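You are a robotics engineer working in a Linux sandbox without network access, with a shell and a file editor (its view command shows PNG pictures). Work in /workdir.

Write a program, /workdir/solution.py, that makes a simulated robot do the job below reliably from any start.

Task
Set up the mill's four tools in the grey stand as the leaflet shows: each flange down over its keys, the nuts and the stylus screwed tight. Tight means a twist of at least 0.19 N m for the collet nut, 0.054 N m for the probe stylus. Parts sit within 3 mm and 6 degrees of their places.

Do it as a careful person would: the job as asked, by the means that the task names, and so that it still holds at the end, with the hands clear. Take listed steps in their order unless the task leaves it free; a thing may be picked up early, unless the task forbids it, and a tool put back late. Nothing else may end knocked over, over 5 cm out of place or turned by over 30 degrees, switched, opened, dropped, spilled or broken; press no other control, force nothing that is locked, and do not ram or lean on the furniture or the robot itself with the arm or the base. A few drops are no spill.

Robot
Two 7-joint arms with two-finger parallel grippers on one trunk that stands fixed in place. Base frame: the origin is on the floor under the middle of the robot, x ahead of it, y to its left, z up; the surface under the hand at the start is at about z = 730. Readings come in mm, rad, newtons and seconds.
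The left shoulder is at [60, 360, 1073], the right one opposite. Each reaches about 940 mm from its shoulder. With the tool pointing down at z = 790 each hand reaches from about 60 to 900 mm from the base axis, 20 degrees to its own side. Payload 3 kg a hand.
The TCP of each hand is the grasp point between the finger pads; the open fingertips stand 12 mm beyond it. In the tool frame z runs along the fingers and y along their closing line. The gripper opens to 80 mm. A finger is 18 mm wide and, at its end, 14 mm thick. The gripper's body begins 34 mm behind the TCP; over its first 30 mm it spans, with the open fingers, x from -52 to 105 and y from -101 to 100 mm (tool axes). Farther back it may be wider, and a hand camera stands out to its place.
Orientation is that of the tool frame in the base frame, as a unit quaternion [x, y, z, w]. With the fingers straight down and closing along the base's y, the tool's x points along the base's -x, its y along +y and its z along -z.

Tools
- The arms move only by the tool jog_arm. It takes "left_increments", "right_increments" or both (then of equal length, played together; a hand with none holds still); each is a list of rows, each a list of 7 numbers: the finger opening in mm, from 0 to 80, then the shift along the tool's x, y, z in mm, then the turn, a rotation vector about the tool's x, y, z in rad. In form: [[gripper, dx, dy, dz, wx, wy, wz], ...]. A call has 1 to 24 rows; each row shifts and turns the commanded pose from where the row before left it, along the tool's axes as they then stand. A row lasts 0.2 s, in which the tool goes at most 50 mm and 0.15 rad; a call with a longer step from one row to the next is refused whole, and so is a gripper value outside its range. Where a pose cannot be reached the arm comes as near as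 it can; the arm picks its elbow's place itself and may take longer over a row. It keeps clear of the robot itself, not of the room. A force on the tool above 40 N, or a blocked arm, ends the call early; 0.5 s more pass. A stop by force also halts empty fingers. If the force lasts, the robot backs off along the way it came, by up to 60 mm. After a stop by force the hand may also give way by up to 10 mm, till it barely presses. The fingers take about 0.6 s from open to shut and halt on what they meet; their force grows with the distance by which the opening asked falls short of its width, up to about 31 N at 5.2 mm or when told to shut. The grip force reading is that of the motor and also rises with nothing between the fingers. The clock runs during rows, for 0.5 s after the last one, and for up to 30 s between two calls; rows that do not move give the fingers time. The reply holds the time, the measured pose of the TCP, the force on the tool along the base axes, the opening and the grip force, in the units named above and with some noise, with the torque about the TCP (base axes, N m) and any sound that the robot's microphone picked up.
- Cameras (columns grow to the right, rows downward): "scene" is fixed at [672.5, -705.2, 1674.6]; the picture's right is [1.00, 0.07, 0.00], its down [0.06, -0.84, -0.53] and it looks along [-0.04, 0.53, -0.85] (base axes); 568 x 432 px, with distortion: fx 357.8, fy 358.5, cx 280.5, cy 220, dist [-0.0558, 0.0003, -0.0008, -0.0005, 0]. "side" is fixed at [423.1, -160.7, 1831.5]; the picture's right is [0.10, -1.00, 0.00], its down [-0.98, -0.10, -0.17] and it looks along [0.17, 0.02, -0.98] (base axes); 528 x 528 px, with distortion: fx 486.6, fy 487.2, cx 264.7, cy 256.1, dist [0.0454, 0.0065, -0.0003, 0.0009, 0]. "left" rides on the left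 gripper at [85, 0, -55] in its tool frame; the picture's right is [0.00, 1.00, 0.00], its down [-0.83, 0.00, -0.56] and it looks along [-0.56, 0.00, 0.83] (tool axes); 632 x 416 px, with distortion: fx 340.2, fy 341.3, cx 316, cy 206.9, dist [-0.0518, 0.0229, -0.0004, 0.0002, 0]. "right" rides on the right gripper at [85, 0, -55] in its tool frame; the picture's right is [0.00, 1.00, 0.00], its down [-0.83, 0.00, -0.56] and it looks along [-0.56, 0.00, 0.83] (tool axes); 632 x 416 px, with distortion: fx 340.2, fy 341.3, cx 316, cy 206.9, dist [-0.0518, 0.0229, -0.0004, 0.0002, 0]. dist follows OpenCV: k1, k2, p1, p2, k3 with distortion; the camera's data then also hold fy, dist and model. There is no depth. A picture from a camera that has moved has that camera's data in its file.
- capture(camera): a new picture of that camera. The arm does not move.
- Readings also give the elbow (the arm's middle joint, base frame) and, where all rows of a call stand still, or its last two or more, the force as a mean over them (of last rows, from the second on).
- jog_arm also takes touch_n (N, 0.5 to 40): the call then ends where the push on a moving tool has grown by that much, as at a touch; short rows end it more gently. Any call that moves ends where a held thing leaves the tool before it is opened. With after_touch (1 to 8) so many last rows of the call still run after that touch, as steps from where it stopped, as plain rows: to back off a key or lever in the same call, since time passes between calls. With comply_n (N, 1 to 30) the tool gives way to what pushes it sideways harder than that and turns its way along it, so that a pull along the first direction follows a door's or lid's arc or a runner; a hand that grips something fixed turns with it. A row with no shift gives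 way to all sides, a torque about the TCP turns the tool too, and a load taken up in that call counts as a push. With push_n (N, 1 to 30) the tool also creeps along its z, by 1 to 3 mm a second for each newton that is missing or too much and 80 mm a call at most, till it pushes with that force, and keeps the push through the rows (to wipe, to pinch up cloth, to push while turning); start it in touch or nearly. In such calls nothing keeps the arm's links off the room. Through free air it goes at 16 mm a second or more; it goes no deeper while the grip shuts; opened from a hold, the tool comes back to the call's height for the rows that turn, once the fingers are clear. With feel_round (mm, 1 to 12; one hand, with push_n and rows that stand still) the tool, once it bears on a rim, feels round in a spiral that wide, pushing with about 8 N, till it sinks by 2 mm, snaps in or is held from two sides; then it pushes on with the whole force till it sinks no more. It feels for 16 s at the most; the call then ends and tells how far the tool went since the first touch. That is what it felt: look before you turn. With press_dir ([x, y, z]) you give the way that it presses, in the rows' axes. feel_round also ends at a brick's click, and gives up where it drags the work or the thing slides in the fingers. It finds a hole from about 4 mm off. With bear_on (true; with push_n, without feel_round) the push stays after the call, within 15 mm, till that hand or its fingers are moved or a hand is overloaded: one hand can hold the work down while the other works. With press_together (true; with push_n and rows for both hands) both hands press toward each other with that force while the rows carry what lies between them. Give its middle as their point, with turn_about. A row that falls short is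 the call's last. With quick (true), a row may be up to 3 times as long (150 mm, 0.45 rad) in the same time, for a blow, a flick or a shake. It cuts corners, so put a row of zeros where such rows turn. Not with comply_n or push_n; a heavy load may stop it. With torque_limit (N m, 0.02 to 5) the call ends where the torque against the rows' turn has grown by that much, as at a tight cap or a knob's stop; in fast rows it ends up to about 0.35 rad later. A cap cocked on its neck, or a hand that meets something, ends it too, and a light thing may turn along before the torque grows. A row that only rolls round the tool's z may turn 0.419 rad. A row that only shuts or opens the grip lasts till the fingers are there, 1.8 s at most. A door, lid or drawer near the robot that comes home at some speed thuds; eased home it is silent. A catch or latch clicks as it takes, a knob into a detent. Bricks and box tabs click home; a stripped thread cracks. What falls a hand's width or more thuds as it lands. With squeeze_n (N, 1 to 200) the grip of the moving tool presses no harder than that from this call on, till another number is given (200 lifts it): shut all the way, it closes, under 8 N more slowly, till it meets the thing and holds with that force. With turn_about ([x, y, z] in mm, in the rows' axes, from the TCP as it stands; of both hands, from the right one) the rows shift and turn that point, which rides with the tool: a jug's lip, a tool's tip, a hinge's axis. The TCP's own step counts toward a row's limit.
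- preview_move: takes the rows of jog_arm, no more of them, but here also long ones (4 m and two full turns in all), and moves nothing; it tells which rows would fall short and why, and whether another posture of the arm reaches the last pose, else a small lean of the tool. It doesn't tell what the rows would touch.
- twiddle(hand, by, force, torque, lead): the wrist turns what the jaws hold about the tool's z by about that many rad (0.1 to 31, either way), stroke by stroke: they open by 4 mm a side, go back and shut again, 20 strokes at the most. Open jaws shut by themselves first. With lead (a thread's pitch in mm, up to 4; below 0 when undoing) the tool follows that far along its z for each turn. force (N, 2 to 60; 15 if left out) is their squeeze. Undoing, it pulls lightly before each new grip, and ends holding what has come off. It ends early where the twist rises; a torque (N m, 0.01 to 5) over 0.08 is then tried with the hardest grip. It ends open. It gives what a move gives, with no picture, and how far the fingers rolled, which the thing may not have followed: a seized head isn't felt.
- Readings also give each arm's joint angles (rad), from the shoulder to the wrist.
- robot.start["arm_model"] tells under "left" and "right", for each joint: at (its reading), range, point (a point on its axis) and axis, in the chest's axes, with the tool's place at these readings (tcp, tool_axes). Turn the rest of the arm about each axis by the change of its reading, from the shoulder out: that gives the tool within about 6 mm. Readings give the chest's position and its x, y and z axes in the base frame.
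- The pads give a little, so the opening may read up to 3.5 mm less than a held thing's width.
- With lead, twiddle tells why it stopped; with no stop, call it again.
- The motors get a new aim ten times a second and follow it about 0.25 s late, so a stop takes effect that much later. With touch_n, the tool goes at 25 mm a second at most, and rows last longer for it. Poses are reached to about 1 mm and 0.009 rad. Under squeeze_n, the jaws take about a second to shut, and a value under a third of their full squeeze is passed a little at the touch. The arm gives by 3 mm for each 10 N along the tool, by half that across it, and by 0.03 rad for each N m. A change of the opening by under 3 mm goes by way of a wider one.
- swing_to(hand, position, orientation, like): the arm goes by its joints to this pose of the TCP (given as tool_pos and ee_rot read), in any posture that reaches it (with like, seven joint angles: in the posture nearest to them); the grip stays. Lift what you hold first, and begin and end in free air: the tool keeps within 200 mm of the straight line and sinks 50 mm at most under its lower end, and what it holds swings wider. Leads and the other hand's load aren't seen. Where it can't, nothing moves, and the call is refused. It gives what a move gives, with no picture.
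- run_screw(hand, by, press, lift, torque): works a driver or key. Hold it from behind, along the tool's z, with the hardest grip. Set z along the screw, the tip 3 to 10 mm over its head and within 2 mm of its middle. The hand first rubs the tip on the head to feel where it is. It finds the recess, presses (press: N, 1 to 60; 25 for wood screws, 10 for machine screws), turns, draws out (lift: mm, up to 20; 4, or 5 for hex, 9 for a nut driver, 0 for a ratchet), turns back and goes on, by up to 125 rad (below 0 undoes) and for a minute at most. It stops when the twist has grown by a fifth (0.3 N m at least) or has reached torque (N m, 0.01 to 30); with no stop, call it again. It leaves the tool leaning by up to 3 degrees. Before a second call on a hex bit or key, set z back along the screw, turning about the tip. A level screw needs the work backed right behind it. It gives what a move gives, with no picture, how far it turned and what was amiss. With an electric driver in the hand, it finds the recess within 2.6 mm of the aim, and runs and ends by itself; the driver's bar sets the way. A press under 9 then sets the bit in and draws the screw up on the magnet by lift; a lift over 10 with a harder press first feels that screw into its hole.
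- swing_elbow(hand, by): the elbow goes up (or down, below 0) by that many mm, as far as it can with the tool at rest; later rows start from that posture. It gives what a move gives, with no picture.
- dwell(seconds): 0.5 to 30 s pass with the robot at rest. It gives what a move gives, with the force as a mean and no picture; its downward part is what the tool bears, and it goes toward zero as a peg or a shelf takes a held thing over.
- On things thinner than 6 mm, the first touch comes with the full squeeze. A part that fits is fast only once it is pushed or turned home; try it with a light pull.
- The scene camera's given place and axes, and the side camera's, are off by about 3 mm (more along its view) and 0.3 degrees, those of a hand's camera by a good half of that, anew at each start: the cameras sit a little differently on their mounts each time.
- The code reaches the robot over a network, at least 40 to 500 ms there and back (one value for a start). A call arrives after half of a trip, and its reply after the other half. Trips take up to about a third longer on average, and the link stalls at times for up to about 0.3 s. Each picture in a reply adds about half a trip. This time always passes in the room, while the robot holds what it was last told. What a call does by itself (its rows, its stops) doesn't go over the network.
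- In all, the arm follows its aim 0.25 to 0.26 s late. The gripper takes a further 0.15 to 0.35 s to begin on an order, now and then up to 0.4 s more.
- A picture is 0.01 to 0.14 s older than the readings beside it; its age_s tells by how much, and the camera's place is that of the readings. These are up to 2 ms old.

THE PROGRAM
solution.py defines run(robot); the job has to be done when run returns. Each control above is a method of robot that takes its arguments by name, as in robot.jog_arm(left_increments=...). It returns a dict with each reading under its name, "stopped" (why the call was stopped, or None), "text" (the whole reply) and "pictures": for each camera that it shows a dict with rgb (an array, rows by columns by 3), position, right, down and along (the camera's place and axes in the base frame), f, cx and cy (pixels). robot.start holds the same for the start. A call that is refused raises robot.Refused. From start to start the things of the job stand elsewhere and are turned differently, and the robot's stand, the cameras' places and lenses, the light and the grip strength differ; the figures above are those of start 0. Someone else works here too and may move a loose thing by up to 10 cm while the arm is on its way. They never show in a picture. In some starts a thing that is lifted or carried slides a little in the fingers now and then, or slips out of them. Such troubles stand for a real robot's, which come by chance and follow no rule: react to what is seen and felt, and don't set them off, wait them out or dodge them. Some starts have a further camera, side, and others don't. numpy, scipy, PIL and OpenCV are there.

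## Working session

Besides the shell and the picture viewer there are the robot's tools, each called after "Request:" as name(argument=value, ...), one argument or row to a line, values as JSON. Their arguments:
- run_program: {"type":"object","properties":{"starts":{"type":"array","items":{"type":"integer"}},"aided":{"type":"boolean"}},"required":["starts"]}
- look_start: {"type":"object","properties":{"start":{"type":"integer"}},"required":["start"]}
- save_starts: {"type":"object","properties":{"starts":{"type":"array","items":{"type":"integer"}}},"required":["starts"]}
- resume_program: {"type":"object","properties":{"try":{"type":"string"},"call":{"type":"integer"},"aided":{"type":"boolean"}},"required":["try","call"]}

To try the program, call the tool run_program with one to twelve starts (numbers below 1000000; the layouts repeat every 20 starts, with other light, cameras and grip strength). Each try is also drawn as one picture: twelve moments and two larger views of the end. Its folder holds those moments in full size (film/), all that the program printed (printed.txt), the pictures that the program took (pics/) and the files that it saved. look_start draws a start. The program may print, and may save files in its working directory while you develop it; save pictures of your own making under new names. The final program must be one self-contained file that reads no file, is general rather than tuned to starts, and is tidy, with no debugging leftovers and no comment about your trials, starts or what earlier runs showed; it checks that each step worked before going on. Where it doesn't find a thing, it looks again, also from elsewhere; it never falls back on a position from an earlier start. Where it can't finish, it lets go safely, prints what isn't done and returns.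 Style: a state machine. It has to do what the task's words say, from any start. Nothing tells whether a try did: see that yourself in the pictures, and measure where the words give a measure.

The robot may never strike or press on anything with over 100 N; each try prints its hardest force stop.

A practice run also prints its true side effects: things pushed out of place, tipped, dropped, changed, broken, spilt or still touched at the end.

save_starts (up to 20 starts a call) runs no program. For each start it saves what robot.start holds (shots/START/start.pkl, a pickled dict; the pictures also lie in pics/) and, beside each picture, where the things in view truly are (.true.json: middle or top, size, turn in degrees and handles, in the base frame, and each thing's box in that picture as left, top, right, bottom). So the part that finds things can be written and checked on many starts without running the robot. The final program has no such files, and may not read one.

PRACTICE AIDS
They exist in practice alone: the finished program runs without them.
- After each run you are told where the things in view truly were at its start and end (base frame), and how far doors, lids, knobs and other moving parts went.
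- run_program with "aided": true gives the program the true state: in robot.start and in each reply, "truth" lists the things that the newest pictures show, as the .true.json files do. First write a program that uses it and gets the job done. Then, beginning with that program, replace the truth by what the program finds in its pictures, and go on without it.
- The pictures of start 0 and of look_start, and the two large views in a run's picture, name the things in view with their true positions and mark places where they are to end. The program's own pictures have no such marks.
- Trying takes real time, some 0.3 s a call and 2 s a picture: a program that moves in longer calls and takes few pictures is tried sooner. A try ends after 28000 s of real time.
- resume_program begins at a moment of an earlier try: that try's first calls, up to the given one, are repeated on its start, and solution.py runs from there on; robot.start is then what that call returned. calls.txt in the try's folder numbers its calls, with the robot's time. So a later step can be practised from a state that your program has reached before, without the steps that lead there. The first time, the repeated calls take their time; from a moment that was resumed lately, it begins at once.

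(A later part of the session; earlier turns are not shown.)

```bash
cd /workdir && cat src/e_world.py; cat debug.py res.sh brief.sh show.sh exp/inject.py
```

```text
# ---------------------------------------------------------------- the job's parts

class Kind(NamedTuple):
    """What there is to know about a sort of part. Heights on the part count from its foot."""
    name: str
    solid: Solid
    sink: float          # how deep it stands in the rack or tray
    grip: float          # height of the TCP for a grip from above
    width: float         # width at that grip
    body: tuple          # span of heights that a leaning hand may grip
    mouth: float         # heights of its foot above the stand's top: where it enters its place,
    caught: float        # under which it stays there when let go,
    touch: float         # where it comes to rest,
    seat: float          # and where it ends
    hidden: float        # how much of it is then out of sight
    twist: float = 0.0   # N m that it has to be tightened with


def collet_kind(paint, bore):
    return Kind(f"{paint} collet", collet_shape(paint, bore), 8, 35, 25, (21, 31), 58, 52, 36, 36, 22.5)


def cutter_kind(name, paint, width, length, point):
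    solid = cutter_shape(paint, width / 2, length, point)
    return Kind(name, solid, 20, length - 10, width, (30, length - point), 71, 65, 36, 36, 35)


CHUCK_KIND = Kind("chuck", CHUCK, 89, 141, 31.5, (126, 146), 0, -6, -89, -89, 89)
PROBE_KIND = Kind("probe", PROBE, 89, 141, 43.5, (126, 151), 0, -6, -89, -89, 89)
HOLDERS = (CHUCK_KIND, PROBE_KIND)
COLLETS = (collet_kind("red", 8), collet_kind("green", 6), collet_kind("blue", 4))
CUTTERS = (cutter_kind("end mill", "gold", 16, 74, 0.5), cutter_kind("chamfer mill", "black", 12, 70, 5.5),
           cutter_kind("drill", "steel", 8, 80, 2.6))
NUT_KIND = Kind("nut", NUT, 0, 25, 42, (1, 21), 57.4, 60, 54, 48, 0, twist=0.19)
STYLUS_KIND = Kind("stylus", STYLUS, 7, 22, 14, (7, 21.5), 77, 75, 72, 70, 7, twist=0.054)

# The leaflet's steps, as (kind of part, pocket).
LEAFLET = ([(CHUCK_KIND, pocket) for pocket in range(3)] + [(PROBE_KIND, 3)]
           + [(kind, pocket) for row in (COLLETS, CUTTERS, [NUT_KIND] * 3) for pocket, kind in enumerate(row)]
           + [(STYLUS_KIND, 3)])


class Part:
    """One part and where it was last seen. `foot` is None while its place is not known."""

    def __init__(self, kind):
        self.kind, self.solid = kind, kind.solid
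        self.foot, self.axis, self.floor = None, UP, -1
        self.slot = None
        self.pocket, self.placed, self.tight = None, False, False

    def seen_as(self, sighting):
        self.foot, self.axis, self.floor, self.slot = sighting.foot, sighting.axis, sighting.floor, None

    def at(self, height):
        return self.foot + height * self.axis

    @property
    def frame(self):
        return Frame(self.foot, frame_along(self.axis, heading(0)))

    @property
    def middle(self):
        """The middle of what can be seen of it."""
        return self.at((self.solid.length + max(self.floor, 0)) / 2)

    def skin(self, spacing):
        return to_base(self.frame, self.solid.skin(spacing))

    def outline(self, eye):
        return to_base(self.frame, self.solid.outline(to_local(self.frame, eye), self.floor, 1.0).points)


# ---------------------------------------------------------------- room to move

@functools.lru_cache(maxsize=None)
def hand_skin(opening):
    """Points on the outside of the hand and wrist, in the tool's frame."""
    def slab(xs, ys, z, filled=False):
        points = grid(steps(*xs, 2.5), steps(*ys, 2.5), [z])
        return points if filled else points[np.isin(points[:, 0], xs) | np.isin(points[:, 1], ys)]

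    slabs = []
    for z in steps(12, -34, 2.5):
        thickness = 14 + 13 * ramp(z, 2, -22)
        slabs += [slab((-9, 9), (side * opening / 2, side * (opening / 2 + thickness)), z, z == 12) for side in (-1, 1)]
    for z in steps(-34, -100, 2.5):
        half = 18.5 + 13 * ramp(z, -34, -85)
        slabs.append(slab((-half, half), (-102, 102), z, z == -34))
    for xs, front, back in (((-52, -25), -43, -80), ((70, 107), -45, -95), ((25, 70), -58, -95)):
        slabs += [slab(xs, (-18, 18), z, z == front) for z in steps(front, back, 2.5)]
    slabs += [circle_edges(z * UP, 48 + 17 * ramp(z, -130, -170), 5).points for z in steps(-100, -320, 5)]
    return np.concatenate(slabs)


@functools.lru_cache(maxsize=None)
def hand_underside(opening, pitch, roll):
    """The hand's lowest point over each small square, at yaw 0."""
    points = hand_skin(opening) @ Pose(0, 0, pitch, roll).axes
    points = points[points[:, 2].argsort()]
    return points[np.unique(np.rint(points[:, :2] / 2.5) @ [1000, 1], return_index=True)[1]]


class Relief:
    """The height of whatever stands on each square millimetre of the bench."""
    CORNER = np.array(AREA)[:, 0]

    def __init__(self, heights):
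        self.heights = heights

    @classmethod
    def cells(cls, points):
        cells = np.clip(np.rint(points[..., :2] - cls.CORNER), 0, np.ptp(AREA, axis=1) - 1).astype(int)
        return cells[..., 0], cells[..., 1]

    def at(self, points):
        return self.heights[self.cells(points)]

    def widened(self, margin):
        reach = np.arange(-int(margin), int(margin) + 1)
        return Relief(cv2.dilate(self.heights, (np.hypot(*np.meshgrid(reach, reach)) <= margin).astype(np.uint8)))

    def add(self, part):
        points = part.skin(0.7)
        np.maximum.at(self.heights, self.cells(points), points[:, 2])
        return self

    def lowest(self, pose, opening, load=None):
        """How low the TCP may go over the pose's spot. `load` is the tool-frame skin of what is held."""
        points = hand_underside(round(opening), round(pose.pitch), round(pose.roll))
        if load is not None:
            points = np.concatenate([points, load @ pose._replace(yaw=0).axes])
        points = points @ np.array([heading(pose.yaw), heading(pose.yaw + 90), UP])
        return float((self.at(pose.place + points) - points[:, 2]).max())

    def room(self, pose, opening, load=None):
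        return pose.place[2] - self.lowest(pose, opening, load)

    def above(self, pose, opening, margin, load=None):
        """The pose, raised if need be to keep that margin over everything, even what is between the fingers."""
        return pose.raised(max(0.0, margin - min(self.room(pose, gap, load) for gap in (0, opening))))

    def obstruction(self, point, radius, eye):
        """How many mm of the way from a thing of that radius to the eye are blocked."""
        way = point + unit(eye - point) * np.arange(2 * radius + 5, np.linalg.norm(eye - point), 4)[:, None]
        return 4 * int((self.at(way) > way[:, 2] + 1).sum())


class Undercut(Relief):
    """A relief in which the hand may also reach under the stand's plate, where it meets the relief `below`."""

    def __init__(self, above, below, stand):
        super().__init__(above.heights)
        self.below, self.stand = below, stand

    def widened(self, margin):
        return Undercut(super().widened(margin), self.below.widened(margin), self.stand)

    def lowest(self, pose, opening, load=None):
        points = to_base(pose, hand_skin(round(opening)))
        rise = (np.where(self.stand.shelters(points), self.below.at(points), self.at(points)) - points[:, 2]).max()
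        return pose.place[2] + rise if rise < 0 else self.lowest(pose.raised(rise + 1), opening)


class World:
    """The bench with its fixtures and parts."""

    def __init__(self):
        self.bench = 730.0
        self.stand, self.rack, self.tray = Stand(), Fixture("gold", 84, 80, 94), Fixture("white", 94, 92, 24)
        self.parts = [Part(kind) for kind, _ in LEAFLET]
        self.holes = []      # rims of the holes that the parts stood in

    @property
    def fixtures(self):
        return [fixture for fixture in (self.tray, self.rack, self.stand) if fixture.frame is not None]

    def rest_on(self, bench):
        self.bench = bench
        for fixture in self.fixtures:
            fixture.frame.place[2] = bench + fixture.height

    def home(self, kind):
        return self.rack if kind in HOLDERS else self.tray

    def surface(self, points):
        """The points dropped onto the fixture or the bench under them."""
        heights = np.full(points.shape[:-1], self.bench)
        for fixture in self.fixtures:
            heights = np.where(fixture.covers(points), fixture.frame.place[2], heights)
        return np.concatenate([points[..., :2], heights[..., None]], -1)

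    def built_up(self, points):
        """From 0 to 1: how far the points lie on the leaflet's side or at the ends of the bench."""
        along, behind = np.moveaxis(to_local(self.stand.frame, points)[..., :2], -1, 0)
        return np.maximum(ramp(behind, 120, 310) * (abs(along) < 330), abs(along) > 650)

    def relief(self, without=None):
        """The bench as the hand meets it."""
        xs, ys = (np.arange(*span) for span in AREA)
        built_up = self.built_up(grid(xs, ys, [0.0])).reshape(len(xs), len(ys))
        relief = Relief((self.bench + 270 * built_up).astype(np.float32))
        for fixture in self.fixtures:
            feet = [(fixture.corners((14, 14 * (fixture is self.rack))), self.bench + 7)] * (fixture is not self.tray)
            for corners, height in feet + [(fixture.corners(), fixture.frame.place[2])]:
                cv2.fillConvexPoly(relief.heights, np.stack(Relief.cells(corners)[::-1], 1).astype(np.int32), height)
        for part in self.parts:
            if part is not without and part.foot is not None:
                relief.add(part)
        return relief

    def relief_round(self, part):
        """The bench as the hand meets it when it reaches for this part."""
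        relief = self.relief()
        if not self.stand.shelters(part.skin(3)).any():
            return relief
        return Undercut(relief, Relief(np.full_like(relief.heights, self.bench)).add(part), self.stand)

    def taken(self, sighting, part):
        """Whether the sighting lies where another part is known to be."""
        middle = sighting.foot + sighting.axis * (part.solid.length + max(sighting.floor, 0)) / 2
        for other in self.parts:
            if other is not part and other.foot is not None and (other.pocket is None or other.pocket != part.pocket):
                along = np.clip((middle - other.foot) @ other.axis, 0, other.solid.length)
                if np.linalg.norm(middle - other.at(along)) < other.solid.radius * 0.8 + 2:
                    return True
        return False

    def lane(self, point, solid):
        """The nearest point of the free strip in front of the stand. The longer the part, the farther this keeps
        from the bench's edge; it also keeps off the tray's rim."""
        frame = self.stand.frame
        spot = to_base(frame, np.array([to_local(frame, point)[0], solid.length / 3 - 172, -self.stand.height]))
        inward = spot + 45 * frame.axes[1]
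        return inward if self.tray.covers(inward) else spot

    def centre(self, pocket):
        """The point of the stand's top that lies on the axis of what has been built in this pocket."""
        nominal = self.stand.pocket(pocket)
        feet = [part.foot for part in self.parts if part.placed and part.pocket == pocket]
        return np.r_[np.mean([nominal] + feet + feet[-1:], 0)[:2], nominal[2]]

    def heed_unknown(self, view, part):
        """Makes the view ignore the edges of the other parts, and heed less those of the holes."""
        for rim in self.holes:
            view.discount(rim, 0.55)
        for other in self.parts:
            if other is not part and other.foot is not None:
                view.ignore(other.outline(view.eye))

    def heed_news(self, view, earlier, part):
        """Makes the view heed only such edges as are not in the earlier picture, and less those on other parts."""
        view.heeded = new_edges(view, earlier, self.bench + 30)
        self.heed_unknown(view, part)
        for other in self.parts:
            if other is not part and other.foot is not None:
                skin = other.skin(2)
                view.discount(skin[(skin - other.foot) @ other.axis > other.floor], 0.75)

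    def resting_spots(self, points):
        """Where a thing over these points may rest: on a fixture, on the bench, or on the bench under the stand."""
        under = points[self.stand.covers(points)] * [1, 1, 0] + self.bench * UP
        return np.concatenate([self.surface(points), under])

    def leads(self, part, views):
        """Sightings of the part, best first, wherever the views heed something within the arm's reach."""
        spots = self.resting_spots(grid(*(np.arange(*span, 3.0) for span in AREA), [0.0]))
        spots = spots[in_reach(spots) & (self.built_up(spots) < 0.5)]
        marked, shown = np.zeros((2, len(spots)))
        for view in views:
            pixels = view.project(spots + part.solid.radius * UP)
            blobs = cv2.morphologyEx(view.heeded, cv2.MORPH_CLOSE, np.ones((9, 9), np.uint8))
            marked += view.read(cv2.morphologyEx(blobs, cv2.MORPH_OPEN, np.ones((3, 3), np.uint8)), pixels)
            shown += view.read(view.clear, pixels)
        spots = spots[(marked > 0) & (marked >= 0.3 * shown)]
        tiles, found = np.rint(spots / 48) @ [1, 100, 10000], []
        for tile in np.unique(tiles):
            here = spots[tiles == tile]
            middle = here.mean(0)
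            near = sorted((view for view in views if view.read(view.clear, view.project(middle))),
                          key=lambda view: np.linalg.norm(view.eye - middle))[:3]
            if len(here) > 2 and near:
                found += hunt(part.solid, here, near, 2, 1500 + 15 * len(here))
        return sorted(found, key=lambda sighting: -sighting.score)

    def close_look(self, part, views):
        """The best sighting of the part about where it is thought to be, in any attitude; None if there is none."""
        kind, solid = part.kind, part.solid
        mounted = np.linalg.norm((part.foot - self.centre(part.pocket))[:2]) < 12
        shifts = grid(steps(-10, 10, 2), steps(-10, 10, 2), np.arange(-8, 13, 2) if mounted else [0])
        found = sightings(solid, part.at(solid.length / 2) + shifts, part.axis, part.floor, views, LOOSE, 3)
        best = self.likeliest(part, found, views, mounted)
        if best.score < SURE or tilt(part.axis) > 5:
            for view in views:
                self.heed_unknown(view, part)
            spots = part.at(max(part.floor, 0)) + grid(steps(-8, 8, 1), steps(-8, 8, 1), [0])
            if not mounted:
                spots = self.resting_spots(part.middle + grid(steps(-20, 20, 1), steps(-20, 20, 1), [0]))
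                spots = spots[np.abs(spots[:, 2] - part.middle[2]) < solid.length / 2 + 30]
            other = self.likeliest(part, hunt(solid, spots, views, 4, 8000), views, mounted)
            best = other if other.score * (0.85 if part.floor > 0 else 1.0) > best.score else best
        if best.score < LIKELY:
            return None
        if kind in CUTTERS and best.floor < 0 and not fluted_end_up(solid, best, views):
            return best._replace(foot=best.foot + best.axis * solid.length, axis=-best.axis)
        return best

    def likeliest(self, part, found, views, mounted):
        """The best of these sightings. Each is also tried at rest, which is likelier than any other attitude."""
        solid, options = part.solid, [Sighting(0.0, part.foot, part.axis, part.floor)]
        for sighting in found:
            middle, floor = sighting.foot + sighting.axis * solid.length / 2, sighting.floor
            options.append(sighting._replace(score=sighting.score * (0.9 if mounted else 0.8)))
            if mounted:
                options.append(polish(solid, middle - UP * solid.length / 2, UP, floor, views, UPRIGHT))
                continue
            level = heading(bearing(sighting.axis))
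            shifts = grid([0], steps(-5, 5, 1), steps(-8, 8, 1)) @ frame_along(level, UP)
            for rise in solid.rests[np.abs(np.degrees(np.arccos(solid.rests)) - tilt(sighting.axis)) < 35]:
                axis = math.sqrt(1 - rise ** 2) * level + rise * UP
                height = rest_height(solid, axis[None])[0] - part.kind.sink * (floor > 0)
                centre = min(self.resting_spots(middle[None]) + height * UP, key=lambda spot: abs(spot[2] - middle[2]))
                options += sightings(solid, centre + shifts, axis, floor, views, LYING if abs(rise) < 1 else STANDING, 1)
        return max(options, key=lambda option: option.score * (not self.taken(option, part)))


# ======== debug
import json as _json, pickle as _pickle, time as _time, traceback as _tb
np.set_printoptions(suppress=True, linewidth=220, precision=1)
_LOG=[];_CALLS=[];_PICS=[]
_NAMES={'chuck':'chuck','probe':'touch probe','red collet':'large','green collet':'medium','blue collet':'small','end mill':'end mill','chamfer mill':'chamfer','drill':'drill','nut':'nut','stylus':'stylus'}
def _log(*a):
    _LOG.append(' '.join(str(x) for x in a))
class _Proxy:
    def __init__(s,r): s._r=r;s.start=r.start;s.Refused=r.Refused;s.clock=0;s.truth=[];s.n=0;s.last=r.start
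    def __getattr__(s,name):
        f=getattr(s._r,name)
        def call(**k):
            try: r=f(**k)
            except s._r.Refused as e:
                _log('   REFUSED',name,e);_CALLS.append((name,k,str(e)));raise
            s.n+=1
            c=dict(r);c['pictures']={n:{a:b for a,b in p.items() if a!='rgb'} for n,p in (r.get('pictures') or {}).items()}
            _CALLS.append((name,k,c));s.clock=r.get('clock',s.clock)
            if 'right_tool_pos' in r: s.last=r
            if name=='capture':
                s.truth=r.get('truth') or []
                _PICS.append(dict(name=str(len(_PICS)),tool=list(map(float,s.last['right_tool_pos'])),rot=list(map(float,s.last['right_ee_rot'])),opening=s.last['right_opening'],truth=s.truth))
                _log('   %6.1f #%d picture %d'%(s.clock,s.n,len(_PICS)-1))
            elif name=='preview_move':
                if 'fall short' in r['text']: _log('   preview',r['text'][:200].replace('\n',' | '))
            elif 'left_increments' not in k:
                ex=[l[:110] for l in r['text'].split('\n') if not l.startswith(('clock','left_','right_','chest','left joints','right joints','stops so far','truth'))]
                A=Rotation.from_quat(r['right_ee_rot']).as_matrix().T
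                _log('   %6.1f #%d'%(s.clock,s.n),len(k.get('right_increments',[])),{a:b for a,b in k.items() if a not in('right_increments','turn_about','press_dir')} or '',np.array(r['right_tool_pos']),'yaw %.0f p %.0f'%(bearing(A[1])-90,math.degrees(math.atan2(-A[0,2],-A[2,2])))+(' r %.0f'%math.degrees(math.asin(A[1,2])) if abs(A[1,2])>0.03 else ''),'F',r['right_force'],'Tz',r['right_ft_torque'][2],'op',r['right_opening'],'j7',r['right_joint angles'][6],ex or '')
            return r
        return call
def _wrap(name,after=None):
    f=getattr(Job,name)
    @functools.wraps(f)
    def g(s,*a,**k):
        if not after: _log('%6.1f #%d STATE'%(s.robot.clock,s.robot.n),name,s.part and (s.part.kind.name,s.part.pocket),'att',s.attempts)
        if name in('choose','locate','grasp','search','screw') and not s.arm.holding: _snap(s,name)
        t=_time.process_time()
        try: r=f(s,*a,**k)
        except Exception as e:
            if not after: _log('  TROUBLE',repr(e))
            raise
        if after: after(s,r,*a)
        if _time.process_time()-t>5: _log('  cpu',name,round(_time.process_time()-t,1))
        return r
    setattr(Job,name,g)
_SNAPS=[];_REFS=[]
def _plain(v):
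    return (type(v).__name__,[_plain(x) for x in v]) if isinstance(v,tuple) and hasattr(v,'_fields') else ('',v)
def _unplain(v): return globals()[v[0]](*[_unplain(x) for x in v[1]]) if v[0] else v[1]
def _snap(s,name):
    W=s.world
    if not _REFS: _REFS.extend((tuple(p),{k:_plain(x) for k,x in vars(v).items() if k not in('camera','cache','heeded')}) for p,v in s.references)
    _SNAPS.append(_pickle.dumps(dict(state=name,clock=s.robot.clock,camera=vars(s.camera),holes=W.holes,bench=W.bench,fx=[tuple(f.frame) for f in(W.stand,W.rack,W.tray)],
        parts=[{k:v for k,v in vars(p).items() if k not in('kind','solid')} for p in W.parts],steps=[LEAFLET.index(x) for x in s.steps],
        part=s.part and W.parts.index(s.part),leads=[tuple(l) for l in s.leads],arm=(_plain(s.arm.aim),s.arm.yaw,s.arm.grip))))
def _restore(s,path,clock,state=None):
    refs,snaps=_pickle.load(open(path+'/snaps.pkl','rb'));snaps=[_pickle.loads(x) for x in snaps]
    d=[x for x in snaps if abs(x['clock']-clock)<0.06 and state in(None,x['state'])][0];W=s.world
    vars(s.camera).update(d['camera']);W.bench=d['bench'];W.holes=d.get('holes',[])
    for f,x in zip((W.stand,W.rack,W.tray),d['fx']): f.frame=Frame(*x)
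    for p,x in zip(W.parts,d['parts']): vars(p).update(x)
    s.steps=[LEAFLET[i] for i in d['steps']];s.part=None if d['part'] is None else W.parts[d['part']];s.leads=[Sighting(*l) for l in d['leads']]
    s.arm.aim,s.arm.yaw,s.arm.grip=_unplain(d['arm'][0]),*d['arm'][1:]
    for p,x in refs:
        v=View.__new__(View);vars(v).update({k:_unplain(y) for k,y in x.items()});v.camera=s.camera;v.cache={};v.heeded=np.ones(v.clear.shape,np.float32);s.references.append((Pose(*p),v))
    return getattr(s,d['state'])
def _true(s,c):
    T=[x for x in s.robot.truth if _NAMES[s.part.kind.name] in x['name']]
    if not T: return ''
    x=min(T,key=lambda x:np.linalg.norm(np.array(x['centre'])-c));return 'TRUE %s yaw %s tilt %s z %s'%(x['centre'],x['yaw'],x['tilt'],x['foot_top_z'])
def _seen(s,r,*a):
    p=s.part;c=p.at(p.solid.length/2);_log('  SEEN',r,'centre',c,'foot z %.1f tilt %.1f bearing %.0f'%(p.foot[2],tilt(p.axis),bearing(p.axis)),'slot',p.slot,_true(s,c))
def _held(s,r):
    f=to_base(s.arm.frame,s.hold.foot);c=f+s.hold.axis@s.arm.frame.axes*s.part.solid.length/2;_log('  HELD',s.hold.foot,'pitch %.1f'%s.hold.pitch,'foot',f,'centre',c,_true(s,c))
for _n in 'survey calibrate take_stock choose locate search judge grasp lift carry insert set_down screw straighten follow_lead recover give_up finish'.split():
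    if hasattr(Job,_n): _wrap(_n)
_wrap('locate',lambda s,r:_seen(s,'%s %.2f'%(r.__name__,_LAST[0].score if _LAST[0] else 0)));_wrap('check_hold',lambda s,r,*a:_held(s,r))
_LAST=[None];_cl0=World.close_look
def _cl(s,p,v): _LAST[0]=_cl0(s,p,v);return _LAST[0]
World.close_look=_cl
_wrap('plan_grip',lambda s,r:_log('  GRIP',r[0].pose,'op',r[0].opening,'merit %.1f'%r[0].merit,'hold',r[0].hold,r[1],'' if r[1] else r[2]))
_wrap('plan_strokes',lambda s,r:_log('  STROKES',r))
_wrap('entered',lambda s,r,c:_log('  entered',r,c,'height %.1f'%s.height()))
_wrap('calibrate',lambda s,r:_log('  CAL bench %.1f'%s.world.bench,[f.frame.place for f in s.world.fixtures],s.camera.mount*[1,1,1,1e3,1e3,1e3],s.camera.offset))
_wrap('take_stock',lambda s,r:_log('  STOCK',[(p.kind.name,p.foot) for p in s.world.parts]))
_wrap('search',lambda s,r:_log('  LEADS',s.part.foot,[(round(l.score,2),l.foot+l.axis*s.part.solid.length/2,round(tilt(l.axis))) for l in s.leads]))
def run(robot):
    P=_Proxy(robot);J=Job(P)
    try: _MAIN(J)
    except Exception: _log(_tb.format_exc());print(_tb.format_exc())
    finally:
        print('clock',P.clock,'calls',P.n,'pictures',len(_PICS))
        open('log.txt','w').write('\n'.join(_LOG)+'\n');_json.dump(_PICS,open('log.json','w'))
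        _pickle.dump((_REFS,_SNAPS),open('snaps.pkl','wb'))
        _pickle.dump(({k:v for k,v in robot.start.items() if k!='pictures'},_CALLS),open('calls.pkl','wb'))
def _MAIN(J): J.run()
#!/bin/bash
# res.sh run clock state [more_steps] [extra.py] : builds a solution that resumes there
cat > /tmp/resume.py <<EOT

def _MAIN(J):
    first=_restore(J,'/workdir/runs/$1',$2,'$3');J.steps=J.steps[:${4:-0}]
    J.survey=first;J.run()
EOT
python build.py debug.py $5 /tmp/resume.py
grep "STATE $3" runs/$1/log.txt | grep "^ *$2 "
#!/bin/bash
# brief.sh run from_clock to_clock
awk -v a=$2 -v b=$3 '{ if ($2 ~ /^#/) t=$1+0; if (t>=a && t<=b) print }' runs/$1/log.txt | grep -v 'STATE judge\|STATE choose\|picture' | sed 's/np.float64//g; s/array//g; s/\(\.[0-9]\)[0-9]\{3,\}/\1/g; s/(right hand): //; s/the force on the tool changed by as much as was asked.*/TOUCH/; s/ \+/ /g' | grep -v -E "${5:-^ [0-9.]+ #[0-9]+ [0-9]+ [^a-z]*(touch_n[^a-z]*)?yaw.*j7 [-0-9.]+ $}" | cut -c1-${4:-260}
#!/bin/bash
# show.sh run pattern n [width] : n lines from the first match on
grep -m1 -B${5:-2} -A$3 -- "$2" runs/$1/log.txt | sed 's/np.float64//g; s/array//g; s/\(\.[0-9]\)[0-9]\{3,\}/\1/g; s/(right hand): //; s/the force on the tool changed by as much as was asked.*/TOUCH/' | cut -c1-${4:-210}

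# ======== injected drops
import random as _random
_INJ=dict(phase=None,at=None,done=set(),p=lambda J:0.3 if J.part.kind in HOLDERS else 0.45)
_play0=Arm.play
def _arm(name):
    f=getattr(Job,name)
    @functools.wraps(f)
    def g(s):
        key=(s.part.kind.name,s.part.pocket)
        if name=='lift' and key not in _INJ['done']:
            _INJ['done'].add(key)
            _INJ['phase']=_random.choice(['lift']+['carry']*7+['insert']*2) if _random.random()<_INJ['p'](s) else None
        _INJ['armed']=_INJ['phase']==name
        if _INJ['armed']: _INJ['phase']=None
        return f(s)
    setattr(Job,name,g)
for _n in('lift','carry','insert'): _arm(_n)
def _play(s,poses,*a,**k):
    if _INJ.pop('armed',False) and len(poses)>2:
        i=_random.randrange(len(poses)-1);_log('  INJECT %d/%d'%(i,len(poses)),poses[min(i+1,len(poses)-1)].place)
        rows=rows_through(s.aim,poses[:i+3],0.0);op=min(80,s.opening+9)
        for r in rows[i:]: r[0]=op
        for j in range(0,len(rows),24): s.jog(rows[j:j+24])
        s.aim=poses[:i+3][-1];s.yaw=s.aim.yaw;s.grip=op;s.holding=False
        raise Dropped('injected')
    return _play0(s,poses,*a,**k)
Arm.play=_play
def _MAIN(J):
    _random.seed(int(J.robot.start['right_tool_pos'][0]*10+J.robot.start['left_tool_pos'][1]*1000)+_SEED);J.run()
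_SEED=0
```

```bash
cd /workdir && cat src/b_models.py src/d_finding.py
```

```text
# ---------------------------------------------------------------- the hand

SHOULDER, REACH = np.array([60.0, -360.0, 1073.0]), 795.0
PAD = np.array([0.0, 0.0, 3.0])
CAMERA_PLACE, CAMERA_AXIS = np.array([85.0, 0.0, -55.0]), np.array([-0.56, 0.0, 0.83])


def in_reach(points, spare=0.0):
    return np.linalg.norm((points - SHOULDER)[..., :2], axis=-1) < REACH - spare


class Pose(namedtuple("Pose", "place yaw pitch roll", defaults=[0.0])):
    """A pose of the hand. Pitch leans the fingertips away from the camera; roll tips the closing line."""

    @property
    def axes(self):
        """The tool's x, y and z as rows."""
        forward, side = heading(self.yaw), heading(self.yaw + 90)
        cos, sin = math.cos(math.radians(self.roll)), math.sin(math.radians(self.roll))
        up, closing = cos * UP - sin * side, cos * side + sin * UP
        cos, sin = math.cos(math.radians(self.pitch)), math.sin(math.radians(self.pitch))
        return np.array([-cos * forward - sin * up, closing, sin * forward - cos * up])

    def shifted(self, shift):
        return self._replace(place=self.place + shift)

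    def raised(self, height):
        return self.shifted(height * UP)


# ---------------------------------------------------------------- the parts' shapes

class Solid:
    """A turned shape: corners (radius, height, paint of the next face), from the foot up the outside.

    `clarity` is how well its edges show in a picture, compared with those of a plain shape.
    """

    def __init__(self, *profile, clarity=1.0):
        self.clarity = clarity
        self.corners = np.array([corner[:2] for corner in profile], float)
        self.paints = [corner[2] for corner in profile]
        self.radius, self.length = self.corners.max(0)
        self.spacing = math.sqrt(self.radius * self.length) / 14
        self.sides = np.roll(self.corners, -1, 0) - self.corners
        self.normals = unit(self.sides[:, ::-1] * [1, -1])
        section = np.zeros((int(4 * self.length) + 12, int(8 * self.radius) + 12), np.uint8)
        self.zero = np.array([section.shape[1] // 2, 6])
        for mirror in (-4, 4):
            cv2.fillPoly(section, [(self.corners * [mirror, 4] + self.zero).round().astype(np.int32)], 1)
        self.core = cv2.erode(section, np.ones((5, 5), np.uint8))
        self.looks = {}
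        hull = np.r_[self.corners, self.corners * [-1, 1]]
        hull = hull[ConvexHull(hull).vertices]
        faces = np.roll(hull, -1, 0) - hull
        faces = faces[(faces[:, 1] > -1e-6) & (np.linalg.norm(faces, axis=1) > 0.2 * self.radius + 0.08 * self.length)]
        self.rests = unit(faces)[:, 0]      # the upward part of its axis in each way that it can lie
        self.rest_shares = np.linalg.norm(faces, axis=1) / np.linalg.norm(faces, axis=1).sum()

    @functools.lru_cache(maxsize=None)
    def skin(self, spacing):
        """Points all over the surface."""
        rings = [corner + share * side for corner, side in zip(self.corners, self.sides)
                 for share in steps(0, 1, spacing / np.linalg.norm(side))[:-1]]
        return np.concatenate([circle_edges(height * UP, radius, spacing).points for radius, height in rings])

    def seen(self, points, eye):
        """Which points are not hidden by the solid itself."""
        way = points[:, None] + unit(eye - points)[:, None] * np.geomspace(1, 1.5 * self.length, 48)[:, None]
        column = np.minimum(4 * np.hypot(way[..., 0], way[..., 1]) + self.zero[0], self.core.shape[1] - 1)
        row = np.clip(4 * way[..., 2] + self.zero[1], 0, self.core.shape[0] - 1)
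        return ~self.core[row.astype(int), column.astype(int)].any(1)

    def facing(self, face, points, eye):
        outward = unit(points * [1, 1, 0])
        return ((self.normals[face, 0] * outward + self.normals[face, 1] * UP) * unit(eye - points)).sum(1)

    def outline(self, eye, floor=-1.0, spacing=None):
        """The edges seen from `eye`, given in the solid's frame, that lie above the height `floor`."""
        spacing, pieces = spacing or self.spacing, []
        away, side = math.hypot(*eye[:2]), bearing(eye)
        for k, (radius, height) in enumerate(self.corners):
            if radius > 0:
                rim = circle_edges(height * UP, radius, spacing)
                fronts = [self.facing(face, rim.points, eye) > 0 for face in (k - 1, k)]
                sharp = self.normals[k - 1] @ self.normals[k] < 0.8
                inner = 0.8 if self.paints[k - 1] != self.paints[k] else 0.3 * sharp
                weights = np.where(fronts[0] != fronts[1], 1.0, inner * fronts[0])
                pieces.append(rim._replace(weights=weights))
            outward, upward = self.normals[k]
            cosine = (radius - upward * (eye[2] - height) / outward) / max(away, 1e-6) if outward > 0.05 else 2
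            if abs(cosine) < 1 and np.linalg.norm(self.sides[k]) > 0.7 * spacing:
                for sign in (-1, 1):
                    span = np.array([heading(side + sign * math.degrees(math.acos(cosine))), UP])
                    pieces.append(line_edges(self.corners[k] @ span, (self.corners[k] + self.sides[k]) @ span, spacing))
        edges = join_edges(pieces)
        weights = edges.weights * np.linalg.norm(np.cross(edges.tangents, unit(eye - edges.points)), axis=1)
        keep = (weights > 0.05) & (edges.points[:, 2] > floor)
        keep[keep] = self.seen(edges.points[keep], eye)
        return Edges(edges.points[keep], edges.tangents[keep], weights[keep])

    def patches(self, eye, floor):
        """Points on the faces seen from `eye`, by paint, with the area that each stands for."""
        found = {}
        for k, paint in enumerate(self.paints):
            count = math.ceil(np.linalg.norm(self.sides[k]) / (2 * self.spacing))
            for share in (np.arange(count) + 0.5) / count if paint else ():
                radius, height = self.corners[k] + share * self.sides[k]
                points = circle_edges(height * UP, radius, 2 * self.spacing).points
                area = self.facing(k, points, eye) * radius * np.linalg.norm(self.sides[k]) / count / len(points)
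                keep = (area > 0) & (height > floor) & self.seen(points, eye)
                found.setdefault(paint, []).append(np.c_[points[keep], area[keep]])
        return {paint: np.concatenate(rows) for paint, rows in found.items() if sum(map(len, rows))}

    def look(self, slant, floor):
        """A thinned outline and paint samples, for an eye `slant` degrees off the axis on the x side."""
        if (slant, floor) not in self.looks:
            eye = self.length / 2 * UP + 250 * np.array([math.sin(math.radians(slant)), 0, math.cos(math.radians(slant))])
            edges = self.outline(eye, floor)
            chosen = thinned(edges.weights, 64)
            patches = {paint: (rows[thinned(rows[:, 3], 16), :3], rows[:, 3].sum() ** 0.3)
                       for paint, rows in self.patches(eye, floor).items()}
            self.looks[slant, floor] = edges.points[chosen], edges.tangents[chosen], patches
        return self.looks[slant, floor]


def thinned(weights, count):
    total = np.cumsum(weights)
    return np.searchsorted(total, (np.arange(count) + 0.5) / count * total[-1]) if len(total) else []


def holder_shape(*nose):
    shank = ((0, 0), (8, 0), (9.3, 1.5), (9.3, 6.5), (6.7, 8), (6.7, 22), (12.4, 22.3), (22.2, 89))
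    flange = ((31.3, 89), (31.3, 96), (27, 99), (27, 102), (31.3, 104.6), (31.3, 112.6))
    return Solid(*((*corner, "steel") for corner in shank + flange), *nose, clarity=0.8)


def collet_shape(paint, bore):
    return Solid((bore, 0, "steel"), (9.2, 0, "steel"), (12.2, 21.4, paint), (12.3, 30.3, paint), (10.5, 30.5, paint),
                 (10.3, 34.5, paint), (bore + 0.4, 34.5, None))


def cutter_shape(paint, radius, length, point):
    return Solid((0, 0, paint), (radius, 0, paint), (radius, 0.5 * length, paint),
                 (radius - 0.4, length - point, paint), (0, length, None))


CHUCK = holder_shape((18.7, 112.7, "black"), (18.7, 122, "black"), (15.6, 125, "black"), (16, 135, "steel"),
                     (15.8, 144.5, "black"), (15.2, 146.3, "black"), (13, 146.4, "black"), (13, 125, "black"),
                     (0, 125, None))
PROBE = holder_shape((21.6, 112.7, "black"), (21.6, 145, "red"), (21.6, 151, "red"), (15, 156, "red"), (9, 156, "steel"),
                     (8.8, 165.5, "steel"), (3.6, 165.5, None), (3.5, 158, None), (0, 158, None))
NUT = Solid((16, 0.2, "black"), (21, 0.3, "black"), (20.8, 21, "black"), (18, 24.5, "black"), (11.4, 24.5, "black"),
            (11, 20, "black"), (16, 20, "black"))
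STYLUS = Solid((0, 0, "steel"), (3, 0, "steel"), (3, 7, "steel"), (7, 7, "steel"), (6.9, 21.5, "steel"),
               (2, 23, "steel"), (2, 43.4, "red"), (2.9, 45.7, "red"), (1.7, 48, "red"), (0, 48.7, None))


# ---------------------------------------------------------------- the fixtures

class Fixture:
    """A flat-topped thing bolted to the bench. Its frame lies in the middle of its top, x along its length."""

    def __init__(self, paint, half_length, half_width, height):
        self.paint, self.half, self.height = paint, np.array([half_length, half_width]), height
        self.frame = None

    def corners(self, extra=(0, 0)):
        return to_base(self.frame, np.c_[(self.half + extra) * [[1, 1], [1, -1], [-1, -1], [-1, 1]], np.zeros(4)])

    def covers(self, points):
        return (np.abs(to_local(self.frame, points)[..., :2]) < self.half).all(-1)

    def outline(self, view, frame):
        eye, pieces = to_local(frame, view.eye), []
        for k in (0, 1):
            for sign in (-1, 1):
                middle, along = sign * (self.half[k] - 0.2) * np.eye(3)[k], (self.half[1 - k] - 10) * np.eye(3)[1 - k]
                pieces.append(line_edges(middle - along - UP, middle + along - UP, 6,
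                                         float(sign * eye[k] < self.half[k] - 18)))
        return join_edges(pieces)


class Stand(Fixture):
    POCKETS = np.array([-123.0, -41.0, 41.0, 123.0])[:, None] * [1, 0, 0]
    KEYS = np.concatenate([POCKETS + [-28.5, 0, 7], POCKETS + [28.5, 0, 7]])
    LABELS = ("red", "green", "blue")

    def __init__(self):
        super().__init__("slate", 172, 48, 94)

    def pocket(self, number):
        return to_base(self.frame, self.POCKETS[number])

    def shelters(self, points):
        """Which points lie under the front of the plate, between the legs and before the holders' shanks."""
        along, behind, rise = to_local(self.frame, points).T
        return (abs(along) < 155) & (behind > -75) & (behind < -22) & (rise < -28)

    def way_out(self, hand, points):
        """The shift that draws these tool-frame points out from under the plate, on the hand's side."""
        _, side, height = to_local(self.frame, hand.place)
        along, across, rise = to_local(self.frame, to_base(hand, points)).T
        depths = (self.half[1] - np.sign(side) * across)[(abs(along) < self.half[0]) & (rise < 0)]
        if height > 0 or depths.max(initial=-np.inf) < -2:
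            return np.zeros(3)
        return np.sign(side) * (depths.max() + 15) * self.frame.axes[1]

    def outline(self, view, frame):
        eye, pieces = to_local(frame, view.eye), [super().outline(view, frame)]
        for pocket in self.POCKETS[1:3]:
            rim = circle_edges(pocket - UP, 22.7, 4)
            outward = unit(rim.points - pocket)
            pieces.append(rim._replace(weights=1.0 * (outward @ unit(eye - pocket) > 0.15) * (abs(outward[:, 1]) > 0.55)))
        for key in self.KEYS:
            for k, half in enumerate((4.5, 6.0)):
                for sign in (-1, 1):
                    middle, along = key + sign * half * np.eye(3)[k], 3.5 * np.eye(3)[1 - k]
                    pieces.append(line_edges(middle - along, middle + along, 3.5, float(sign * (eye - key)[k] < 0)))
        return join_edges(pieces)

    def face(self, views):
        """Turns the frame so that the pockets count as their coloured labels do, with y pointing to the back."""
        def labels_shown(frame):
            return max(np.mean([view.paint(paint, to_base(frame, pocket + patch))
                                for paint, pocket in zip(self.LABELS, self.POCKETS)]) for view in views)

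        patch = grid(steps(-10, 10, 4), [-49.0], steps(-18, -6, 4))
        self.frame = max(self.frame, Frame(self.frame.place, self.frame.axes * [[-1], [-1], [1]]), key=labels_shown)


# ---------------------------------------------------------------- finding things

AREA = ((250.0, 1050.0), (-950.0, 550.0))


def plan_view(views, paint, height, cell):
    """The paint as it would lie at that height, seen from above; rows run along x, columns along y."""
    xs, ys = (np.arange(*span, cell) for span in AREA)
    points = grid(xs, ys, [height])
    total = sum(view.paint(paint, points) for view in views)
    count = sum(view.read(view.clear, view.project(points)) for view in views)
    return (total / np.maximum(count, 1)).reshape(len(xs), len(ys)).astype(np.float32)


def find_fixture(fixture, views, bench):
    """Looks for a patch of the fixture's paint and size, and fits its outline. True if it is there."""
    cell, top = 4.0, bench + fixture.height
    painted = plan_view(views, fixture.paint, top, cell)
    brass = plan_view(views, "gold", top + 8, cell) if isinstance(fixture, Stand) else None
    offsets = cell * np.arange(-50, 51)
    best = (-np.inf, None)
    for yaw in range(0, 180, 3):
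        axes = frame_along(UP, heading(yaw))
        local = (grid(offsets, offsets, [0.0]) @ axes.T).reshape(len(offsets), len(offsets), 3)[..., :2]
        beyond = (np.abs(local) - fixture.half).max(-1)
        inside, outside = (beyond < 0) & (beyond > -14), (beyond > 0) & (beyond < 14)
        score = cv2.filter2D(painted, -1, inside / inside.sum() - outside / outside.sum())
        if brass is not None:
            keys = (np.abs(local[..., None, :] - Stand.KEYS[:, :2]).max(-1) < 5).any(-1)
            score += 0.5 * cv2.filter2D(brass, -1, keys / keys.sum())
        spot = np.unravel_index(score.argmax(), score.shape)
        if score[spot] > best[0]:
            best = score[spot], Frame(np.r_[np.array(AREA)[:, 0] + cell * np.array(spot), top], axes)
    fit = fit_edges(fixture.outline, best[1], views, (5, 5, 0, 0, 0, 0.05), reaches=(7, 5, 3, 2, 2))
    if best[0] > 0.3 and fit.support > 0.4:
        fixture.frame = fit.frame
    return fixture.frame is not None


def likeness(solid, centres, axes, views, floor, blur):
    """How much the pictures look like the solid at each of these poses, from 0 to about 1."""
    axes = np.broadcast_to(axes, centres.shape)
    feet = centres - axes * solid.length / 2
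    total, shown = np.zeros(len(centres)), np.zeros(len(centres))
    for view in views:
        towards = unit(view.eye - centres)
        frames = frame_along(axes, towards)
        slants = 6 * np.rint(np.degrees(np.arccos(np.clip((axes * towards).sum(1), -1, 1))) / 6).astype(int)
        slants[view.read(view.clear, view.project(centres + axes * floor / 2)) == 0] = -1
        for slant in np.unique(slants[slants >= 0]):
            these = slants == slant
            points, tangents, patches = solid.look(slant, floor)
            if not len(points):
                continue
            pixels, normals = view.normals(feet[these, None] + points @ frames[these], tangents @ frames[these])
            grain, clear = view.read(view.grain(blur), pixels), view.read(view.clear, pixels)
            nx, ny = normals[..., 0], normals[..., 1]
            edges = ((grain[..., 0] * (nx * nx - ny * ny) + grain[..., 1] * 2 * nx * ny) * clear).mean(1)
            paint = np.average([view.paint(name, feet[these, None] + spots @ frames[these]).mean(1)
                                for name, (spots, _) in patches.items()],
                               0, [weight for _, weight in patches.values()])
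            total[these] += edges * (0.25 + 0.75 * paint)
            shown[these] += clear.mean(1)
    return total / (shown + 0.1) / solid.clarity


Sighting = namedtuple("Sighting", "score foot axis floor")
SURE, LIKELY = 0.45, 0.31      # scores

# The slack of a fit: three shifts and three turns.
LOOSE, UPRIGHT, STANDING = (3, 3, 3, 0.1, 0.1, 0), (3, 3, 3, 0, 0, 0), (3, 3, 0, 0, 0, 0)
LYING, HELD = (0, 3, 3, 0.1, 0, 0), (0.1, 0.1, 3, 0, 0, 0)


def peaks(solid, centres, axes, scores, count):
    """The indices of the best poses that differ from each other."""
    axes, left, chosen = np.broadcast_to(axes, centres.shape), scores.copy(), []
    while len(chosen) < count and left.max() > 0.05:
        chosen.append(left.argmax())
        near = np.linalg.norm(centres - centres[chosen[-1]], axis=1) < max(6.0, 0.4 * solid.radius)
        left[near & (axes @ axes[chosen[-1]] > 0.95)] = 0
    return chosen


def polish(solid, foot, axis, floor, views, slack):
    """Fits one pose to the pictures' edges, with that slack in a frame whose y is level."""
    def outline(view, frame):
        return solid.outline(to_local(frame, view.eye), floor)

    frame = fit_edges(outline, Frame(foot, frame_along(axis, UP)), views, slack).frame
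    axis = frame.axes[2]
    score = likeness(solid, (frame.place + axis * solid.length / 2)[None], axis, views, floor, 0.7)[0]
    return Sighting(float(score), frame.place, axis, floor)


def sightings(solid, centres, axes, floor, views, slack, count):
    """The best fits that start from the likeliest of the given poses, best first."""
    if not len(centres):
        return []
    axes = np.broadcast_to(axes, centres.shape)
    scores = np.concatenate([likeness(solid, centres[k:k + 4000], axes[k:k + 4000], views, floor, 1.5)
                             for k in range(0, len(centres), 4000)])
    found = [polish(solid, centres[k] - axes[k] * solid.length / 2, axes[k], floor, views, slack)
             for k in peaks(solid, centres, axes, scores, count)]
    return sorted(found, key=lambda sighting: -sighting.score)


def slot_bearing(foot, views):
    """The direction of the two drive slots in the flange of an upright holder."""
    angles = np.arange(0.0, 180.0, 0.5)
    walls = join_edges([line_edges((sign * 23.5, side * 8, 112.6), (sign * 29.5, side * 8, 112.6), 1.0)
                        for sign in (-1, 1) for side in (-1, 1)])
    frames = frame_along(UP, heading(angles))
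    score = np.zeros(len(angles))
    for view in views:
        points = foot + walls.points @ frames
        beside = (-np.sign(walls.points[:, 1:2]) * [0, 1.5, 0]) @ frames
        inside, outside = (view.paint("steel", points + sign * beside) for sign in (1, -1))
        pixels, normals = view.normals(points, walls.tangents @ frames)
        grain = view.read(view.grain(0.7), pixels)
        nx, ny = normals[..., 0], normals[..., 1]
        edges = grain[..., 0] * (nx * nx - ny * ny) + grain[..., 1] * 2 * nx * ny
        score += (np.maximum(edges, 0) * np.maximum(outside - inside + 0.2, 0)).mean(1)
    return float(angles[ndimage.gaussian_filter1d(score, 3, mode="wrap").argmax()])


def rest_height(solid, axes):
    """How high the solid's middle is when it touches a level surface with its axis in these directions."""
    sine = np.sqrt(np.maximum(1 - axes[:, 2:] ** 2, 0))
    return (solid.corners[:, 0] * sine - (solid.corners[:, 1] - solid.length / 2) * axes[:, 2:]).max(1)


def hunt(solid, spots, views, count, tries=8000):
    """Searches for the solid in any attitude over these points of the surface under it; best fits first."""
    if not len(spots):
        return []
    random = np.random.default_rng(0)
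    askew = random.random(tries) < 0.25
    rise = np.where(askew, random.uniform(-0.9, 1, tries), random.choice(solid.rests, tries, p=solid.rest_shares))
    axes = heading(random.uniform(0, 360, tries)) * np.sqrt(1 - rise ** 2)[:, None] + rise[:, None] * UP
    centres = spots[random.integers(len(spots), size=tries)] + random.uniform(-2, 2, (tries, 3)) * [1, 1, 0]
    centres[:, 2] += rest_height(solid, axes) + askew * random.uniform(-8, 12, tries)
    reach = np.linalg.norm(views[0].eye - spots.mean(0)) / views[0].focal[0]
    for blur, keep in ((3.0, 40), (2.0, 24), (1.5, 3 * count)):
        best = peaks(solid, centres, axes, likeness(solid, centres, axes, views, -1, blur), keep)
        if not best:
            return []
        jitter = random.normal(size=(2, len(best), 60, 3)) * np.linspace(0, 1.5, 60)[:, None] * blur * reach
        centres = (centres[best, None] + jitter[0]).reshape(-1, 3)
        axes = unit(axes[best, None] + jitter[1] * 2 / solid.length).reshape(-1, 3)
    centres, axes = np.r_[centres, centres], np.r_[axes, -axes]
    return sightings(solid, centres, axes, -1, views, LOOSE, count)


def fluted_end_up(solid, sighting, views):
    """Whether a cutter's far end shows more pattern than its foot, as it does the right way round."""
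    pattern = np.zeros(2)
    for view in views:
        frame = Frame(sighting.foot, frame_along(sighting.axis, view.eye - sighting.foot))
        for end, span in enumerate(((0.08, 0.4), (0.6, 0.92))):
            lines = solid.radius * heading(steps(-50, 50, 10))[:, None] + \
                    steps(*(solid.length * np.array(span)), 1.5)[:, None] * UP
            pixels = view.project(to_base(frame, lines))
            tone = np.sqrt(view.read(view.colours, pixels).mean(-1))
            pattern[end] += np.median(np.abs(tone[:, 2:] - tone[:, :-2]).mean(1))
    return pattern[1] > pattern[0]


def new_edges(view, earlier, height):
    """Marks the sharp edges that were not in an earlier picture taken from about the same place."""
    def sharpness(tone):
        return np.sqrt(sum(cv2.Sobel(tone, cv2.CV_32F, *order, scale=0.125) ** 2 for order in ((1, 0), (0, 1))).sum(-1))

    rows, columns = view.clear.shape
    pixels = grid(np.arange(rows), np.arange(columns))[:, ::-1].astype(float)
    back = earlier.project(view.ground(pixels, height)).reshape(rows, columns, 2).astype(np.float32)
    before = cv2.remap(earlier.colours, back[..., 0], back[..., 1], cv2.INTER_LINEAR, borderMode=cv2.BORDER_REPLICATE)
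    now, before = np.sqrt(view.colours), np.sqrt(before)
    before *= np.median(now / np.maximum(before, 0.05), (0, 1))
    differs = np.maximum(now - cv2.dilate(before, None), cv2.erode(before, None) - now).max(-1) > 0.04
    fresh = (sharpness(now) > 0.02) & (sharpness(now - before) > 0.02) & (cv2.dilate(differs.astype(np.uint8), None) > 0)
    return (fresh * view.clear).astype(np.float32)
```

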